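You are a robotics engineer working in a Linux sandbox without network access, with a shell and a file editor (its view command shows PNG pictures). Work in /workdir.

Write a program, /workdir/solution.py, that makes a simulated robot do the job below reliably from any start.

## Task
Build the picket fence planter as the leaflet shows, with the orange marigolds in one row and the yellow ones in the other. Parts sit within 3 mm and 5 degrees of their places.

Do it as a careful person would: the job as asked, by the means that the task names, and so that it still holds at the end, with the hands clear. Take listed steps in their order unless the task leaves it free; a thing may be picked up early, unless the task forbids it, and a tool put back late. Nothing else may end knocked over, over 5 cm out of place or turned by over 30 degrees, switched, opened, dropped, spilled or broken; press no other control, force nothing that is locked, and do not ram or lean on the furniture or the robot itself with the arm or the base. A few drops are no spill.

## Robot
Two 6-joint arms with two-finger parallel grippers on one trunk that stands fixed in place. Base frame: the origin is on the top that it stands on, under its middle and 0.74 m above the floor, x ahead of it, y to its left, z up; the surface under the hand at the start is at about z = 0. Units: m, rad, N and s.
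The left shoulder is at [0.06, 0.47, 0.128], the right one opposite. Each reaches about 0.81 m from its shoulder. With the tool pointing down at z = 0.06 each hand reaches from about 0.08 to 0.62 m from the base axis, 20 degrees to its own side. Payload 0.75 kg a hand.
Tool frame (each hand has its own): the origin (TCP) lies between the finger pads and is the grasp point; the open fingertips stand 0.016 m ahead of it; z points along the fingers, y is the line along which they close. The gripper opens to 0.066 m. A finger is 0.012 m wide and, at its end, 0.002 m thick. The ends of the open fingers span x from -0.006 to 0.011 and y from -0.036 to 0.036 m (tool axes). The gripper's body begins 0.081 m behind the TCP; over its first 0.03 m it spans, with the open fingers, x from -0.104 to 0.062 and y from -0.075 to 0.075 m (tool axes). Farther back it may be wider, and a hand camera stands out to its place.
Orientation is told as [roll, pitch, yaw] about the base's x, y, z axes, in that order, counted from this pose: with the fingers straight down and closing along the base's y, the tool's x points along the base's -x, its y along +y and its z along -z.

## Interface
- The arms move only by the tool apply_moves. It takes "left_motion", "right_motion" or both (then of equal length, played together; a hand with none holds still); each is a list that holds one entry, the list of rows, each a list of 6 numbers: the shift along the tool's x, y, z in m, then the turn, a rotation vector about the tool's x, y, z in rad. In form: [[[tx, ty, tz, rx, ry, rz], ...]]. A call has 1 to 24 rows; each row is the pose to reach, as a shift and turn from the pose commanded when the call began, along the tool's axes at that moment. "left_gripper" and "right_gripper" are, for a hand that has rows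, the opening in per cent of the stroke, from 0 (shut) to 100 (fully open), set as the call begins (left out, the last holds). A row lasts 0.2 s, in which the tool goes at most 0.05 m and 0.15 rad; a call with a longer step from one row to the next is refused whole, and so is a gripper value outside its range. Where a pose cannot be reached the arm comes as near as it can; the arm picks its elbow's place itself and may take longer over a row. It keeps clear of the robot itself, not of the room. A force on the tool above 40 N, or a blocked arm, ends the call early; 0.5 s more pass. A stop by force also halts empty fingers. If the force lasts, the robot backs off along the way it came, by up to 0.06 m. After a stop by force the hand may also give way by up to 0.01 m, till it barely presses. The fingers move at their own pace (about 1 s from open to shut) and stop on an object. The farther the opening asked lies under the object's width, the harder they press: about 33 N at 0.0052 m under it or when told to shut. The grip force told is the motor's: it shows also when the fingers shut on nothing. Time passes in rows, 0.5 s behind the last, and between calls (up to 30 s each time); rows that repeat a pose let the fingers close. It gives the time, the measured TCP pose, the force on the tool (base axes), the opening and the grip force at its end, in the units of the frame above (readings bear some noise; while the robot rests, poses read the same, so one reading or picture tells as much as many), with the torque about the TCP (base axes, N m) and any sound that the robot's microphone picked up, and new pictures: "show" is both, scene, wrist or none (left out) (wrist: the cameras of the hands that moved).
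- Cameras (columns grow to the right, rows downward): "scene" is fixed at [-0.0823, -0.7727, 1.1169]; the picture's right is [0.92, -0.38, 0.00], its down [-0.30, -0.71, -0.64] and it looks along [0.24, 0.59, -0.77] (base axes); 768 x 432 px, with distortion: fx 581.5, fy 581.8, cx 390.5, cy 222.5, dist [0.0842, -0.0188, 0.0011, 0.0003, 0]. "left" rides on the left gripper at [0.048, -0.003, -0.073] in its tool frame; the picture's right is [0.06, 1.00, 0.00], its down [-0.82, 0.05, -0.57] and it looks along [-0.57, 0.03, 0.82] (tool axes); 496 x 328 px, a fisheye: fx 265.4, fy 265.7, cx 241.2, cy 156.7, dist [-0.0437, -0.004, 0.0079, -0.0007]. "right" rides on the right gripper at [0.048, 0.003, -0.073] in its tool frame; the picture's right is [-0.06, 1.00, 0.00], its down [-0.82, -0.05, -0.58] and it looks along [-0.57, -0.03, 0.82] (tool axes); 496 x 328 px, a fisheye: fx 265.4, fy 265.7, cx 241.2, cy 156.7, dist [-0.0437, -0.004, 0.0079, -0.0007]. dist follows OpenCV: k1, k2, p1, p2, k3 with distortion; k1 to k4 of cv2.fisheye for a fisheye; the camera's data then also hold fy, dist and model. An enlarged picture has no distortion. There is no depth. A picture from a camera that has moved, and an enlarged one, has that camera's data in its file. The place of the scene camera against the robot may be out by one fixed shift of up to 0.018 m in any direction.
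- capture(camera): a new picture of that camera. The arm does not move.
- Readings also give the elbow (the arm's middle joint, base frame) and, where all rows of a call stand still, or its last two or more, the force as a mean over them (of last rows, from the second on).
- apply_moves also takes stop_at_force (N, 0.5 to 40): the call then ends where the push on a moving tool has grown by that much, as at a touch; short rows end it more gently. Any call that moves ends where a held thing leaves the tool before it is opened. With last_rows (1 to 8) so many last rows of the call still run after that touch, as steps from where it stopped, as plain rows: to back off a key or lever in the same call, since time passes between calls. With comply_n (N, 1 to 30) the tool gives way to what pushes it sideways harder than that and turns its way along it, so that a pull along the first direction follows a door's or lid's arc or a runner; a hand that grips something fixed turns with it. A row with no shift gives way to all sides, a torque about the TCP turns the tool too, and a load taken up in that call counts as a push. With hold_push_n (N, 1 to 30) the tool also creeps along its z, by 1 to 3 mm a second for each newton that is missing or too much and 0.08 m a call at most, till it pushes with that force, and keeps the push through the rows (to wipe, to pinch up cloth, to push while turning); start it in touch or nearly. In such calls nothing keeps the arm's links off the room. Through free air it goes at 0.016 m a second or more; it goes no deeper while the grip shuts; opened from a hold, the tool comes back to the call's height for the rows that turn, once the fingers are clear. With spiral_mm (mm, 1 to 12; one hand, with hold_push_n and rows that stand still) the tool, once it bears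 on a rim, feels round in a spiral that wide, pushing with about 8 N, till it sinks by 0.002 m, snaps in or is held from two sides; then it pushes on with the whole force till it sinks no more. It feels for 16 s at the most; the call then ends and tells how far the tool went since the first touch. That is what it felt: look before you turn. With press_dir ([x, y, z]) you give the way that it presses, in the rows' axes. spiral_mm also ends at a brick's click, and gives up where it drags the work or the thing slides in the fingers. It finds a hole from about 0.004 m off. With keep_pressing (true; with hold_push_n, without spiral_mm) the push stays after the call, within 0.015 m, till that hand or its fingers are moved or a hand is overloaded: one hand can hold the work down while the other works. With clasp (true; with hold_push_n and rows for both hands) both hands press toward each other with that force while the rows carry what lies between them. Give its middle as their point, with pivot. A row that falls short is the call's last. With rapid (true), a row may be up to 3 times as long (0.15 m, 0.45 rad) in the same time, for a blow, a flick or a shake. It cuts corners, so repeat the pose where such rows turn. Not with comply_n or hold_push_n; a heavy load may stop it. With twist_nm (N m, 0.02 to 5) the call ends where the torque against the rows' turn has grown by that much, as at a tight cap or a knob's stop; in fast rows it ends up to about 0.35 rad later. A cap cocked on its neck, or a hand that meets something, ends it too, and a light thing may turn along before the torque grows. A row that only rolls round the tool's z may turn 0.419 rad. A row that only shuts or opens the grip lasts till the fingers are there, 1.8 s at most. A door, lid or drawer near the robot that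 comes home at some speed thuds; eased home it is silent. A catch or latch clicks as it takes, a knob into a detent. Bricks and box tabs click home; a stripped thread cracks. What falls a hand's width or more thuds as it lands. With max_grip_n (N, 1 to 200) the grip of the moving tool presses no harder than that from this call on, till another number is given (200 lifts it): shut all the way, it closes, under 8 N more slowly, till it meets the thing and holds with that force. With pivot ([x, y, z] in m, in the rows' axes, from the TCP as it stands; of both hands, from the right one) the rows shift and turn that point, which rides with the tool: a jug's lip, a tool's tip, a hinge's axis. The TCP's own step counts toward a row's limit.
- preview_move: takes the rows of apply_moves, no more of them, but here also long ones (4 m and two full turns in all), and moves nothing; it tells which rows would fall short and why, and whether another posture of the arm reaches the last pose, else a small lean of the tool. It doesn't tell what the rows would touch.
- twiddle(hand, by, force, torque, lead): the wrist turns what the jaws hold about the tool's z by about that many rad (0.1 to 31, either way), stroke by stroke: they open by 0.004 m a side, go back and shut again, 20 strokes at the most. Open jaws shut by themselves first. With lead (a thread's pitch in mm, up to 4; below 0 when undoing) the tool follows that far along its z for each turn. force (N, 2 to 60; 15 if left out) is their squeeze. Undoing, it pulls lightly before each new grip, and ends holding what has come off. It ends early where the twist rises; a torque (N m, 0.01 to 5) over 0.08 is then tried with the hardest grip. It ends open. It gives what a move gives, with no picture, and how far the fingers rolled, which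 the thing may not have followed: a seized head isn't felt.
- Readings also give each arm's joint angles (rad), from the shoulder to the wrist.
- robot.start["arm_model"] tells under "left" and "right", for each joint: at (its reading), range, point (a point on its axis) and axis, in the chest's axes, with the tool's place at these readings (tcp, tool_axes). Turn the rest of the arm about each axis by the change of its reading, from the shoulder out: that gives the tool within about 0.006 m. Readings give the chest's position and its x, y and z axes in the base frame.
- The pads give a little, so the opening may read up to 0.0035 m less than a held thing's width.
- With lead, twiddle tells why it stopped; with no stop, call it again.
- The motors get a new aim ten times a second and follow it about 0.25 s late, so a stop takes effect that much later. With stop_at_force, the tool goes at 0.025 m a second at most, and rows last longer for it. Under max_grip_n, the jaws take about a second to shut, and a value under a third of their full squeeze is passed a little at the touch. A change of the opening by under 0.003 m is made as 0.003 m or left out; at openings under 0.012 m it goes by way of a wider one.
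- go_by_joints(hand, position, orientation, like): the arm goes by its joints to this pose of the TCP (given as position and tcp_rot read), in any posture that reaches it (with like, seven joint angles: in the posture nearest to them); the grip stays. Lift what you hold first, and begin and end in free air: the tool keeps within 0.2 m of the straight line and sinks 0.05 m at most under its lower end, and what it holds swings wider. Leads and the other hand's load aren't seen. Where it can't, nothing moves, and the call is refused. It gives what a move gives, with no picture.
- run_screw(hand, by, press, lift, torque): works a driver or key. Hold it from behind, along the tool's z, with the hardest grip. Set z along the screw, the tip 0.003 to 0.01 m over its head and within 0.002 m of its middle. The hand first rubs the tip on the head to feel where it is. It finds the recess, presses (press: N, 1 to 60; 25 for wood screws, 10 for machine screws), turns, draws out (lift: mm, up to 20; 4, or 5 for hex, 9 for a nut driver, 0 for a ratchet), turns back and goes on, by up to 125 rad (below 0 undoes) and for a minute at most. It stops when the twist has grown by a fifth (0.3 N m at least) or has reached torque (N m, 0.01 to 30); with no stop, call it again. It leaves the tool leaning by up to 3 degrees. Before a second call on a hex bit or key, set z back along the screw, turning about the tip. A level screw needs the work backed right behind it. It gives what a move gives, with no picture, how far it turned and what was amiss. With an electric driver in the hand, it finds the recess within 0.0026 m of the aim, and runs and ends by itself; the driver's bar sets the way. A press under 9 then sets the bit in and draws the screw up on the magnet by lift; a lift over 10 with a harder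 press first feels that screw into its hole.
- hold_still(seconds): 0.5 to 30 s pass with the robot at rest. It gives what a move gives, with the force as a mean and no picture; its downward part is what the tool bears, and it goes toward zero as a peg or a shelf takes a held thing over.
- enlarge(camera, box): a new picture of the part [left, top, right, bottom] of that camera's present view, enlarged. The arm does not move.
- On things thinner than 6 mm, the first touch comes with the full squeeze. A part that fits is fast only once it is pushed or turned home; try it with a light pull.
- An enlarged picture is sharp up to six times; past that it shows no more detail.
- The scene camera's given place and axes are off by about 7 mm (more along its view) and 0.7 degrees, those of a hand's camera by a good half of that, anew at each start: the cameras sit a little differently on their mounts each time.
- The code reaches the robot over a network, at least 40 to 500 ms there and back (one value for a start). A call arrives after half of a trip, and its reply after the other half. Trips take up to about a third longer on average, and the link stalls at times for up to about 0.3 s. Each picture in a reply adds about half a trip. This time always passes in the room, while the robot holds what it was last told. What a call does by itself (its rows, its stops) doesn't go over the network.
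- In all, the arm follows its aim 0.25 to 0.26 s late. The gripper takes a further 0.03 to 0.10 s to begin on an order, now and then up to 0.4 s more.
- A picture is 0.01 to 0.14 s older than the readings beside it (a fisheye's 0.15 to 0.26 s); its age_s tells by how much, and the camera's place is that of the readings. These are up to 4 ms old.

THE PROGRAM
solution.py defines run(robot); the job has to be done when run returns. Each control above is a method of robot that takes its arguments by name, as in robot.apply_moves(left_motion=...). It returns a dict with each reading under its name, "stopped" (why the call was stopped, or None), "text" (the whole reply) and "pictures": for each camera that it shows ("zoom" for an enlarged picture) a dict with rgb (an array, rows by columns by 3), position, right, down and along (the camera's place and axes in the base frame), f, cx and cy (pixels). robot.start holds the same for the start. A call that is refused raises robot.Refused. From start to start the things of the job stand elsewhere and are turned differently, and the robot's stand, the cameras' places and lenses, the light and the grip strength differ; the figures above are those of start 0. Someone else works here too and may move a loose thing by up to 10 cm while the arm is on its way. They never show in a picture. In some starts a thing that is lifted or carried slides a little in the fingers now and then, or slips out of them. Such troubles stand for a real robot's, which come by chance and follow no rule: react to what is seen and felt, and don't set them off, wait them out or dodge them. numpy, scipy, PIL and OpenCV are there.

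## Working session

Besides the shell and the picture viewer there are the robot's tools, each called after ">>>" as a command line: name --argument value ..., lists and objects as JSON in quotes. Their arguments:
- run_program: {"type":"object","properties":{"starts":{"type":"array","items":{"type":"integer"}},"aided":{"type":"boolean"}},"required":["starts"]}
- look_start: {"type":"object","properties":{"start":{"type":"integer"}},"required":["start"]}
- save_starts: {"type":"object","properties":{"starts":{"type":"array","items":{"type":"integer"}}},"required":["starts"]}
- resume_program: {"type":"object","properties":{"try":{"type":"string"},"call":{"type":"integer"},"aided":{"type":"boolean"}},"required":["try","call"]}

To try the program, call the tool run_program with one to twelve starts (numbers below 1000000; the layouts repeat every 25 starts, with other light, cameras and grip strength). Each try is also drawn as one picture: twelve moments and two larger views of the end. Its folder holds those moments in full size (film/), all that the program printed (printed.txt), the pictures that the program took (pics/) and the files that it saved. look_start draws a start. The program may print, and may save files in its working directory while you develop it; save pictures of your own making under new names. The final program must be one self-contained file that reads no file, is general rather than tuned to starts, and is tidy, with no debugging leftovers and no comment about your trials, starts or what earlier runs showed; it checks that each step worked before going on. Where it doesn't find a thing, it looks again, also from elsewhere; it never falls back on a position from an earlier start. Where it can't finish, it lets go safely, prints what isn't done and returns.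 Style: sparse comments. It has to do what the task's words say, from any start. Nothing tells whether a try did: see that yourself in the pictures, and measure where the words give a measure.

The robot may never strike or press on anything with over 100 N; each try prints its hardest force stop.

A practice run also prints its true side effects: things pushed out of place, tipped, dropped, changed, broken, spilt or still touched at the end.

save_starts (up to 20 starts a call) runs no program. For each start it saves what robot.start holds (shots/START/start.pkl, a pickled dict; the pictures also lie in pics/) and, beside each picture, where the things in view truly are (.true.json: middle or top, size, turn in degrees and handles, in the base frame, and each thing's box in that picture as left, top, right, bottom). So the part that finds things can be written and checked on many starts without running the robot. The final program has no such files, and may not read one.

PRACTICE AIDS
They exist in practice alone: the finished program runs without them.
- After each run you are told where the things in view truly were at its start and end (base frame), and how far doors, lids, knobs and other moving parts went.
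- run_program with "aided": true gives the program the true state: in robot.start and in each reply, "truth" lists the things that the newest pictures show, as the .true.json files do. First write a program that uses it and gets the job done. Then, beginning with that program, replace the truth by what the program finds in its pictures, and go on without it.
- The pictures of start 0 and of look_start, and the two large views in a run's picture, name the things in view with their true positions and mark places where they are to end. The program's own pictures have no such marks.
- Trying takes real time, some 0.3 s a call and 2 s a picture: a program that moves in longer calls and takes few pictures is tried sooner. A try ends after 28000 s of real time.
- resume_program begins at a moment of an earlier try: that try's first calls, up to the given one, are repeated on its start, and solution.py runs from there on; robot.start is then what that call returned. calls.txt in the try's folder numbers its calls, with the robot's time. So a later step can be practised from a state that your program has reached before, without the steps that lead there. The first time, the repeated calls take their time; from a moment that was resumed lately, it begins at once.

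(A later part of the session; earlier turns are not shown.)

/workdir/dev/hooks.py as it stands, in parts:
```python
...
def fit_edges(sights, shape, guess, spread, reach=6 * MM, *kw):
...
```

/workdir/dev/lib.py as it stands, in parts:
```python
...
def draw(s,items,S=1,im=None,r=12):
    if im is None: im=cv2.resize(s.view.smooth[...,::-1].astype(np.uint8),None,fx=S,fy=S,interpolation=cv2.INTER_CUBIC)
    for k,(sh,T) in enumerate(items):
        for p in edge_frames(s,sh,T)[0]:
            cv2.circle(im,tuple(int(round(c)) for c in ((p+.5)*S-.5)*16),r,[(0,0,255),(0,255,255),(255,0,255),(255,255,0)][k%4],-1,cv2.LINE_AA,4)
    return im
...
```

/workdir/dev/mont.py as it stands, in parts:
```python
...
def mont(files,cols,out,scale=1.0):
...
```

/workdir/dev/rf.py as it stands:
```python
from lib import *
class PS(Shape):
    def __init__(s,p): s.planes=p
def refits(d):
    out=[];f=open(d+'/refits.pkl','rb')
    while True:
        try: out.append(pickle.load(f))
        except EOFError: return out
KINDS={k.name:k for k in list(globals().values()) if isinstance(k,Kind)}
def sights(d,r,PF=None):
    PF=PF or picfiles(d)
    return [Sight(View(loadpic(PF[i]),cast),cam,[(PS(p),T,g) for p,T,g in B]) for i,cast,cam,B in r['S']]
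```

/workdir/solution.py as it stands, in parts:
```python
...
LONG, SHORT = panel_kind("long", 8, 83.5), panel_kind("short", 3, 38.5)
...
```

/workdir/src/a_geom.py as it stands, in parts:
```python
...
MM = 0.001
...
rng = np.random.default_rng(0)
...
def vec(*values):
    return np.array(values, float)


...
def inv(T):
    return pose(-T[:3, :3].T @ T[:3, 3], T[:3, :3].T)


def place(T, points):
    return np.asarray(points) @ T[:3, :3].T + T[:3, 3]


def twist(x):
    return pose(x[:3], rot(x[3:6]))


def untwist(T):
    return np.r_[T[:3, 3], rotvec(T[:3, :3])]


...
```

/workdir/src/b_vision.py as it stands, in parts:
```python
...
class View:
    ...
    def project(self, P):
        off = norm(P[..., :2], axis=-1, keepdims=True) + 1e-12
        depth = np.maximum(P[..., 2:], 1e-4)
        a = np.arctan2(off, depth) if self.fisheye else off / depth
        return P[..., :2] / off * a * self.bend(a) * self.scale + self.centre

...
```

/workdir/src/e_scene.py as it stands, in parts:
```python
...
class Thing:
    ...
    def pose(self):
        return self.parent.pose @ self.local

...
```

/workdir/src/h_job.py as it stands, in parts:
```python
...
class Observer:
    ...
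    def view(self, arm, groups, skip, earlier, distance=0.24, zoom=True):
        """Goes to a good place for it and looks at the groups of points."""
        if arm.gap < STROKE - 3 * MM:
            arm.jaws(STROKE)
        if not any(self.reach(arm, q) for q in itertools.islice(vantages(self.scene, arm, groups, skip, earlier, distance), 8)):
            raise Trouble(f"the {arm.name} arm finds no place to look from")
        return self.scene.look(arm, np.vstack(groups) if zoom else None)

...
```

View /workdir/pics/m.png

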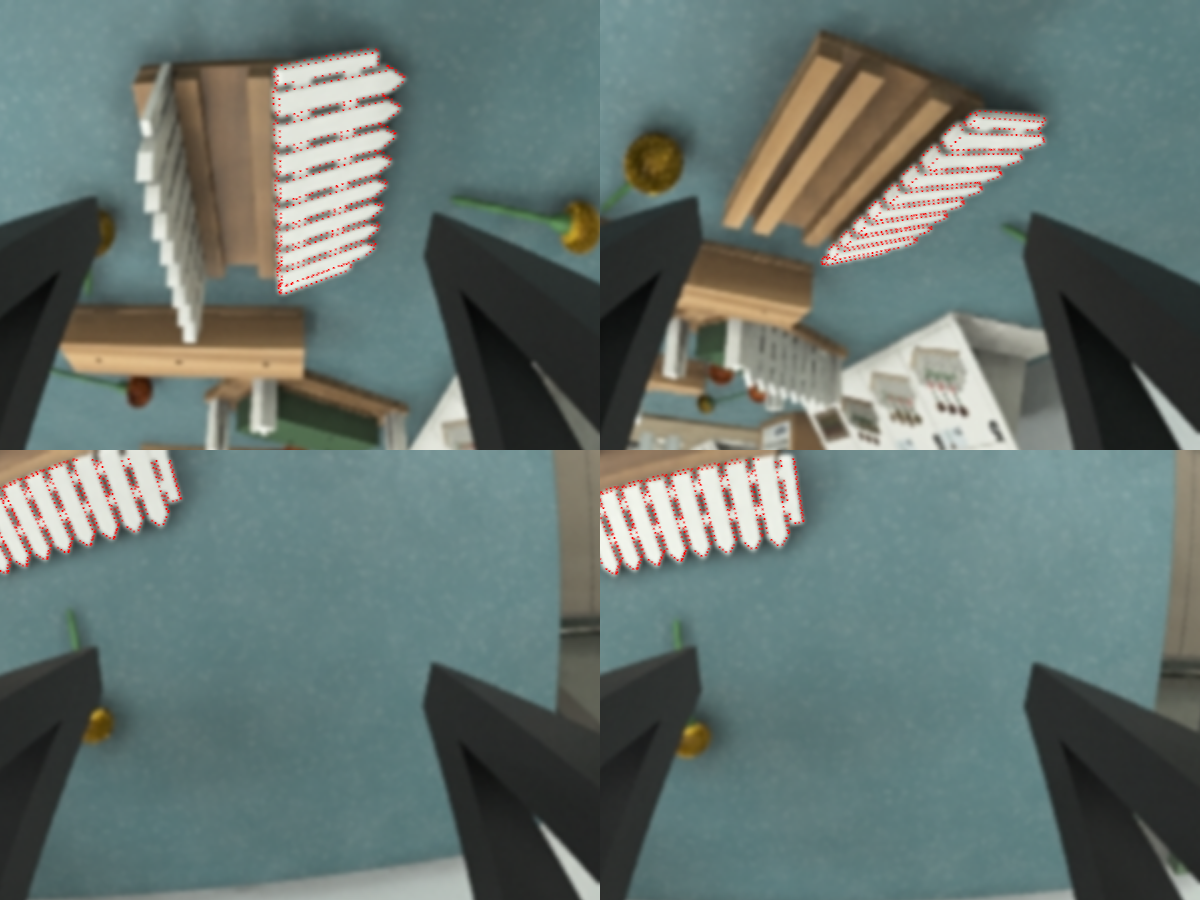

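```bash
cd /workdir && for s in 40 45 49; do echo == $s; grep -B22 -A7 "does not go in" runs/019_start$s/dbg.txt | sed 's/ marigold//; s/  */ /g; s/\[ /[/g' | cut -c1-130; done
```

```text
== 40
 692 c408 steer glide z 28.5 [0.8 -0.4 -0.8] [-2. -2. 5. -7. -9. 6.] [-20. -11.] [19. 11. 8. 7.]
 693 c409 steer glide z 38.5 [-0.2 -1.1 0.1] [0. 2. 2. -7. -6. 3.] [-24. -6.] [19. 11. 8. 7.]
 694 c410 steer glide z 48.5 [-1. -0.3 -1.8] [0. 3. 1. -6. -3. 0.] [-23. -10.] [19. 11. 8. 7.]
 695 c411 steer glide z 58.5 [-1.3 -0.2 -1.1] [-1. 3. 2. -4. -5. 1.] [-25. -9.] [19. 11. 8. 7.]
 695 c411 insert right cost 0.00 stop -1 at [87. 0. 12.]
 704 c414 steer settle z 87.0 [-0.1 -1.2 -1.5] [0. -1. -0. 1. -7. 3.] [7. -6.] [19. 10. 8. 7.]
 706 c415 steer settle z 87.0 [-0.3 -1.2 -2.6] [1. -2. -6. 3. -3. 2.] [12. -6.] [19. 11. 8. 7.]
 711 c417 mark base sh 0.75 n 553 [-0.4 -0.2 0.4 1.1 1. 0.3] 
 718 c420 mark base sh 0.65 n 504 [0.1 -0.5 0.5 -1.7 -1.2 1.2] 
 718 c420 measure_load short panel OK sh 0.62 n 431 last 0.77/185 tries 2 [5. 2.8 -3.6 11.4 -44.8 -74. ] fit027.jpg
 720 c421 steer glide z 77.0 [0.4 1.3 -0.2] [2. -5. -5. -0. -2. -1.] [15. -5.] [19. 12. 7. 7.]
 720 c422 mark base sh 0.64 n 493 [0.4 0.1 0. 0. -1.2 1.9] 
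 720 c422 measure_load short panel OK sh 0.56 n 584 last 0.51/160 tries 8 [0.2 -0. -0.4 1.2 -3.9 4. ] fit028.jpg
 721 c423 steer settle z 73.0 [-1.1 -0.1 -0.1] [3. -11. -1. -3. -8. 0.] [-7. 6.] [19. 12. 7. 7.]
 722 c424 steer settle z 73.0 [-1.3 -0.2 -3.1] [2. -14. -4. -3. -8. 2.] [-15. 7.] [19. 12. 7. 7.]
 723 c425 steer settle z 73.0 [1. 1.3 1.1] [2. -12. -3. -3. -6. 4.] [-13. -9.] [19. 12. 7. 7.]
 724 c426 steer settle z 73.0 [0.3 0.1 -1. ] [1. -8. -5. -2. -2. 4.] [-2. 5.] [19. 12. 7. 6.]
 724 c427 steer insert z 68.0 [0.3 1.6 1.2] [0. -24. -12. -3. -3. 0.] [37. 22.] [19. 12. 7. 6.]
 725 c428 steer insert z 64.0 [0.5 2. 4.9] [-1. -21. -3. -4. -8. -3.] [-0. 1.] [19. 12. 7. 6.]
 726 c429 steer insert z 56.0 [0.7 6.9 9.1] [-5. -27. -1. -8. -7. -5.] [33. 12.] [19. 12. 7. 6.]
 728 c430 steer glide z 76.0 [3.7 -1.3 8.4] [-3. -20. 7. -7. -10. -2.] [4. -8.] [19. 12. 7. 6.]
 729 c431 steer glide z 87.0 [3. -3.1 4.8] [-1. -15. 9. -3. -9. 1.] [8. -7.] [19. 12. 7. 6.]
 729 c431 TROUBLE the short panel does not go in ['build', 'advance', 'deliver', 'insert']
 730 c432 jaws -> right gap 5.7 cpu 0.0
 730 c432 insert right cost 0.00 stop -1 at [87. 0. 12.]
 738 c435 steer settle z 87.0 [0.9 -1.9 -1.4] [2. -10. 5. 0. -13. 3.] [10. 7.] [19. 12. 7. 6.]
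 738 c436 steer settle z 87.0 [1.3 -0.1 0.4] [4. -11. 7. -0. -12. 4.] [0. -8.] [19. 12. 7. 6.]
 744 c438 mark base sh 0.71 n 549 [0.5 -3.2 1.5 -5.7 -1.3 -6.2] 
 749 c440 mark base sh 0.67 n 511 [-0.6 2.4 0. 1.7 0. 2.5] 
 749 c440 measure_load short panel OK sh 0.65 n 442 last 0.78/169 tries 2 [-7.9 -2.7 0.8 -13.2 145.5 65.4] fit029.jpg
== 45
 913 c577 steer settle z 96.1 [-1.3 3.5 -2.1] [1. -3. 2. -5. -6. 4.] [13. -9.] [26. 11. 8. 7.]
 914 c578 steer settle z 96.1 [0.5 1.5 -0.6] [2. -3. -1. -11. -1. 10.] [14. -5.] [26. 12. 7. 7.]
 915 c579 jaws -> right gap 66.0 cpu 0.0
 920 c581 mark base sh 0.70 n 607 [0. -0.3 -0.1 -1.7 0.7 6.1] 
 923 c583 mark base sh 0.75 n 592 [0. 0.1 0.2 2.1 -3.4 -6.7] 
 923 c583 measure_load yellow OK sh 0.44 n 196 last 0.53/106 tries 20 [1.2 -1.8 1.6 -22.4 4.6 3.8] fit047.jpg
 925 c584 steer glide z 89.0 [0.8 -0. 0.6] [2. -4. -1. -9. -0. 7.] [14. 6.] [26. 12. 7. 6.]
 926 c585 steer glide z 80.5 [1.2 0.6 1. ] [2. -2. -1. -12. 4. 11.] [12. 7.] [26. 12. 7. 6.]
 927 c586 steer glide z 72.0 [0.3 -0.1 0.6] [2. -2. 0. -15. 6. 15.] [14. 7.] [26. 13. 7. 6.]
 928 c587 steer glide z 63.6 [0.5 0.6 1.2] [1. -0. -1. -14. 8. 17.] [13. 6.] [26. 13. 7. 6.]
 929 c588 steer glide z 55.1 [-0.7 -0. -0.6] [2. -0. -2. -13. 9. 18.] [12. 5.] [26. 12. 7. 6.]
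 929 c589 mark base sh 0.79 n 591 [-0.3 -0.4 0.2 1. 0.3 -0.8] 
 929 c589 measure_load yellow OK sh 0.41 n 253 last 0.40/101 tries 8 [2.4 -1.9 -0.3 -32.8 -34.9 -2.1] fit048.jpg
 930 c590 steer settle z 51.1 [-0.4 -0.1 -1. ] [0. -2. -3. -6. 4. 12.] [-27. -7.] [26. 12. 7. 6.]
 931 c591 steer insert z 46.1 [1.2 -0.6 2.3] [-1. -2. -6. -2. 3. 7.] [17. 6.] [26. 12. 7. 6.]
 932 c592 steer insert z 42.1 [0.9 -0.7 4.9] [-0. -3. -7. -5. 5. 9.] [22. 8.] [26. 12. 7. 6.]
 933 c593 steer insert z 34.1 [1.4 -2.5 13. ] [-1. -8. -8. -7. 3. 14.] [42. 13.] [26. 12. 7. 6.]
 935 c594 steer glide z 56.9 [1.7 -1. 4. ] [-1. -8. -5. -7. 5. 11.] [-20. -9.] [26. 12. 7. 6.]
 935 c595 steer glide z 66.7 [0.5 -1. 3.4] [0. -8. -5. -4. 6. 7.] [-21. -7.] [26. 12. 7. 6.]
 936 c596 steer glide z 76.5 [-0.6 -1.4 4.2] [1. -7. -2. -5. 3. 7.] [-23. -9.] [26. 12. 7. 6.]
 937 c597 steer glide z 86.3 [-0.3 -0.6 1.2] [2. -9. -1. -5. 1. 5.] [-21. -8.] [26. 12. 7. 6.]
 938 c598 steer glide z 96.1 [0.4 -0.1 1.6] [2. -9. -0. -6. 2. 5.] [-22. -8.] [26. 12. 7. 6.]
 938 c598 TROUBLE the yellow does not go in ['build', 'advance', 'deliver', 'insert']
 939 c599 jaws -> left gap 2.4 cpu 0.0
 939 c599 insert left cost 0.20 stop 16 at [62. 18. 0.]
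 946 c602 steer settle z 96.1 [-0.8 1.2 -3.8] [3. -3. 3. -4. -4. 4.] [11. -7.] [26. 12. 7. 6.]
 946 c603 steer settle z 96.1 [-0.4 1.4 -2.4] [5. -2. 1. -7. 1. 9.] [12. -9.] [26. 12. 8. 6.]
 950 c605 mark base sh 0.69 n 612 [1. 0.7 0.3 1.3 -1. 3. ] 
 954 c607 mark base sh 0.71 n 543 [-0.8 -0.2 0.3 1.3 -0.4 1.6] 
 954 c607 measure_load yellow OK sh 0.45 n 178 last 0.47/76 tries 20 [-4.8 0.8 2.4 29.4 92.9 24.8] fit049.jpg
== 49
 369 c235 mark base sh 0.71 n 625 [-0.4 -0.5 0.3 -8.2 2.2 -1.5] 
 369 c235 measure_load long panel OK sh 0.58 n 1435 last 0.78/448 tries 8 [0.3 0.1 0.2 -0.1 -0.8 -0.4] fit015.jpg
 370 c236 steer settle z 73.0 [-0.6 0.5 -5.7] [5. -22. 22. -1. -27. -6.] [-27. 3.] [24. 9. 8. 4.]
 371 c237 steer settle z 73.0 [0.7 -1.7 0.5] [3. -29. 28. 4. -28. -8.] [-15. -7.] [24. 9. 8. 4.]
 372 c238 steer settle z 73.0 [2.4 1.4 -1.7] [1. -29. 22. 2. -24. -9.] [-21. 5.] [23. 9. 8. 5.]
 373 c239 steer settle z 73.0 [2.1 0.4 -0.6] [-1. -24. 16. 0. -18. -7.] [2. -5.] [23. 9. 8. 5.]
 374 c240 steer settle z 73.0 [0.9 0.1 1. ] [-2. -17. 9. -2. -14. -6.] [0. 1.] [23. 9. 8. 5.]
 375 c241 steer settle z 73.0 [-0.1 -0.6 3.4] [-2. -14. 11. -2. -14. -4.] [5. -8.] [23. 9. 8. 5.]
 375 c242 steer settle z 73.0 [-1. -0.5 2.4] [-1. -12. 13. -1. -16. -3.] [7. 5.] [23. 9. 8. 5.]
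 376 c243 steer settle z 73.0 [-1.8 0.7 -0.7] [0. -12. 10. -1. -18. -3.] [10. 6.] [23. 9. 8. 5.]
 377 c244 steer settle z 73.0 [-0.6 -1.6 2.9] [2. -15. 16. -1. -22. -4.] [13. -6.] [23. 10. 7. 5.]
 378 c245 steer settle z 73.0 [-0.3 -1.8 1.2] [3. -21. 22. -2. -25. -4.] [-8. 5.] [23. 10. 7. 5.]
 378 c246 steer settle z 73.0 [-0. -0.8 -1.3] [3. -31. 25. 0. -27. -6.] [-9. 8.] [23. 10. 7. 6.]
 379 c247 steer settle z 73.0 [0.1 -0.3 -0.2] [2. -32. 34. 3. -30. -8.] [-24. -6.] [23. 10. 7. 6.]
 380 c248 steer settle z 71.0 [0.4 -1.1 0.9] [1. -28. 32. 4. -26. -12.] [-22. 3.] [23. 10. 7. 5.]
 381 c249 steer settle z 71.0 [1.2 0.6 0.5] [0. -19. 25. 3. -21. -12.] [-2. -3.] [23. 10. 7. 5.]
 382 c250 steer settle z 71.0 [0.7 0.8 0.6] [-0. -24. 19. 2. -21. -11.] [21. 6.] [23. 13. 6. 5.]
 383 c251 steer insert z 68.0 [2.1 -1.6 2.8] [-1. -29. 13. -1. -18. -11.] [16. 17.] [23. 13. 6. 5.]
 384 c252 steer insert z 64.0 [2.9 -2.3 6.6] [-2. -32. 4. -5. -13. -10.] [27. 22.] [23. 13. 6. 5.]
 384 c253 steer insert z 56.0 [3.2 -3.4 13.9] [-3. -32. 9. -8. -16. -13.] [22. 13.] [23. 13. 6. 5.]
 386 c254 steer glide z 78.4 [-3.6 -1.8 4.4] [-1. -20. 10. -7. -13. -5.] [-3. -10.] [23. 13. 6. 5.]
 386 c255 steer glide z 87.0 [-3.7 -0.9 2. ] [2. -18. 7. -6. -10. -0.] [14. -6.] [23. 13. 6. 5.]
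 386 c255 TROUBLE the long panel does not go in ['build', 'advance', 'deliver', 'insert']
 388 c256 jaws -> left gap 5.8 cpu 0.0
 388 c256 insert left cost 0.00 stop -1 at [0. -42. 12.]
 394 c259 steer settle z 87.0 [-0.7 -0.8 -6.1] [1. -10. 9. 1. -12. -3.] [11. -6.] [23. 12. 6. 5.]
 395 c260 steer settle z 87.0 [0.3 0.3 -6.1] [1. -19. 15. 1. -16. -5.] [-20. 2.] [23. 12. 6. 5.]
 398 c262 mark base sh 0.71 n 413 [-2.2 1.5 0.9 8.7 -2.2 -3.3] 
 404 c264 mark base sh 0.67 n 703 [1.4 -1.7 -1.8 -7.5 3.4 -0.9] 
 404 c264 measure_load long panel OK sh 0.68 n 981 last 0.76/471 tries 2 [9.6 0.2 -9.4 -1.3 -137.3 -4.7] fit016.jpg
```

```bash
cd /workdir/dev && cat > t40.py <<'E'
from rf import *
d='/workdir/runs/019_start40'
r=[r for r in refits(d) if r['n']==420][0];S=sights(d,r);sh=SHORT.shape;sp,pv=r['a'][:2]
F=[]
for k in range(30):
    g=r['pose']@pv@twist(rng.normal(size=6)*sp*(k>0)*2)@inv(pv)
    f=fit_edges(S,sh,g,sp,12*MM,pv);F.append(f)
F.sort(key=lambda f:-f.share)
for f in F[:20:2]: print(round(f.share,2),f.count,(untwist(inv(r['pose'])@f.pose)*1000).round(1),(untwist(inv(r['pose']@pv)@f.pose@pv)/sp).round(1))
T=r['pose']@twist(vec(5,2.8,-3.6,11.4,-44.8,-74)/1000)
ims=[]
for P in (T,F[0].pose):
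  for s in S:
    im=draw(s,[(sh,P)],3,r=14);c=(s.view.project(place(inv(s.camera)@T,sh.middle))*3).astype(int);ims.append(np.pad(im,((300,300),(300,300),(0,0)))[c[1]+50:c[1]+550,c[0]+20:c[0]+580])
mont(ims,2,'/workdir/pics/m.png',1)
E
python t40.py; cd ..; grep -h "measure_load [sl]" runs/019_*/dbg.txt runs/016_*/dbg.txt | sed 's/[][]/ /g' | awk '{ if (($20)^2>400 || ($18)^2>400) print $4,$5,$7,$8,$10,$14,"|",$15,$16,$17,$18,$19,$20}'
```

```text
0.62 441 [  4.9   2.8  -3.6  11.  -42.8 -74.4] [ 0.4 -1.7  1.4 -0.4  0.5  2.5]
0.62 442 [  4.9   2.8  -3.6  11.4 -43.2 -74.1] [ 0.4 -1.7  1.4 -0.4  0.5  2.5]
0.62 430 [  4.9   2.8  -3.6  10.2 -44.8 -74.2] [ 0.4 -1.7  1.4 -0.5  0.6  2.5]
0.62 431 [  5.1   2.8  -3.9  10.7 -50.5 -74.5] [ 0.3 -1.7  1.5 -0.4  0.6  2.5]
0.62 444 [  5.    2.8  -3.7  10.7 -46.2 -74. ] [ 0.4 -1.7  1.5 -0.4  0.6  2.5]
0.55 417 [  4.8   0.5  -4.    3.8 -47.1   3.4] [ 0.3 -0.2  1.5  0.2  0.6 -0.1]
0.54 417 [  4.8   0.4  -3.9   5.7 -47.9   7.1] [ 0.3 -0.   1.5  0.4  0.6 -0.2]
0.54 418 [  4.8   0.2  -3.9   2.  -46.5  10. ] [ 0.3 -0.   1.5  0.2  0.6 -0.3]
0.54 416 [  4.8   0.4  -3.9   3.5 -46.2   5.6] [ 0.3 -0.1  1.5  0.2  0.6 -0.2]
0.54 419 [  4.8  -0.1  -4.   -0.9 -48.7  19.6] [ 0.2  0.1  1.5  0.2  0.6 -0.6]
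long panel sh 0.63 996 2 | 1.1 -1.7 1.2 -20.8 -0.2 -7.7
long panel sh 0.72 1069 2 | -1.3 -0.5 0.3 -25.1 3.7 -2.3
short panel sh 0.62 431 2 | 5. 2.8 -3.6 11.4 -44.8 -74.
short panel sh 0.65 442 2 | -7.9 -2.7 0.8 -13.2 145.5 65.4
long panel sh 0.69 850 2 | -0.8 0.2 0.2 -27.2 10.7 0.5
long panel sh 0.65 1031 2 | 0.3 -0.7 -0.8 -20.6 1. -1.1
long panel sh 0.68 932 2 | -1.3 -2.9 -7.1 -12.1 54. -22.6
long panel sh 0.54 1037 20 | 0.9 -1.6 0.6 -20.4 -1. -6.8
```

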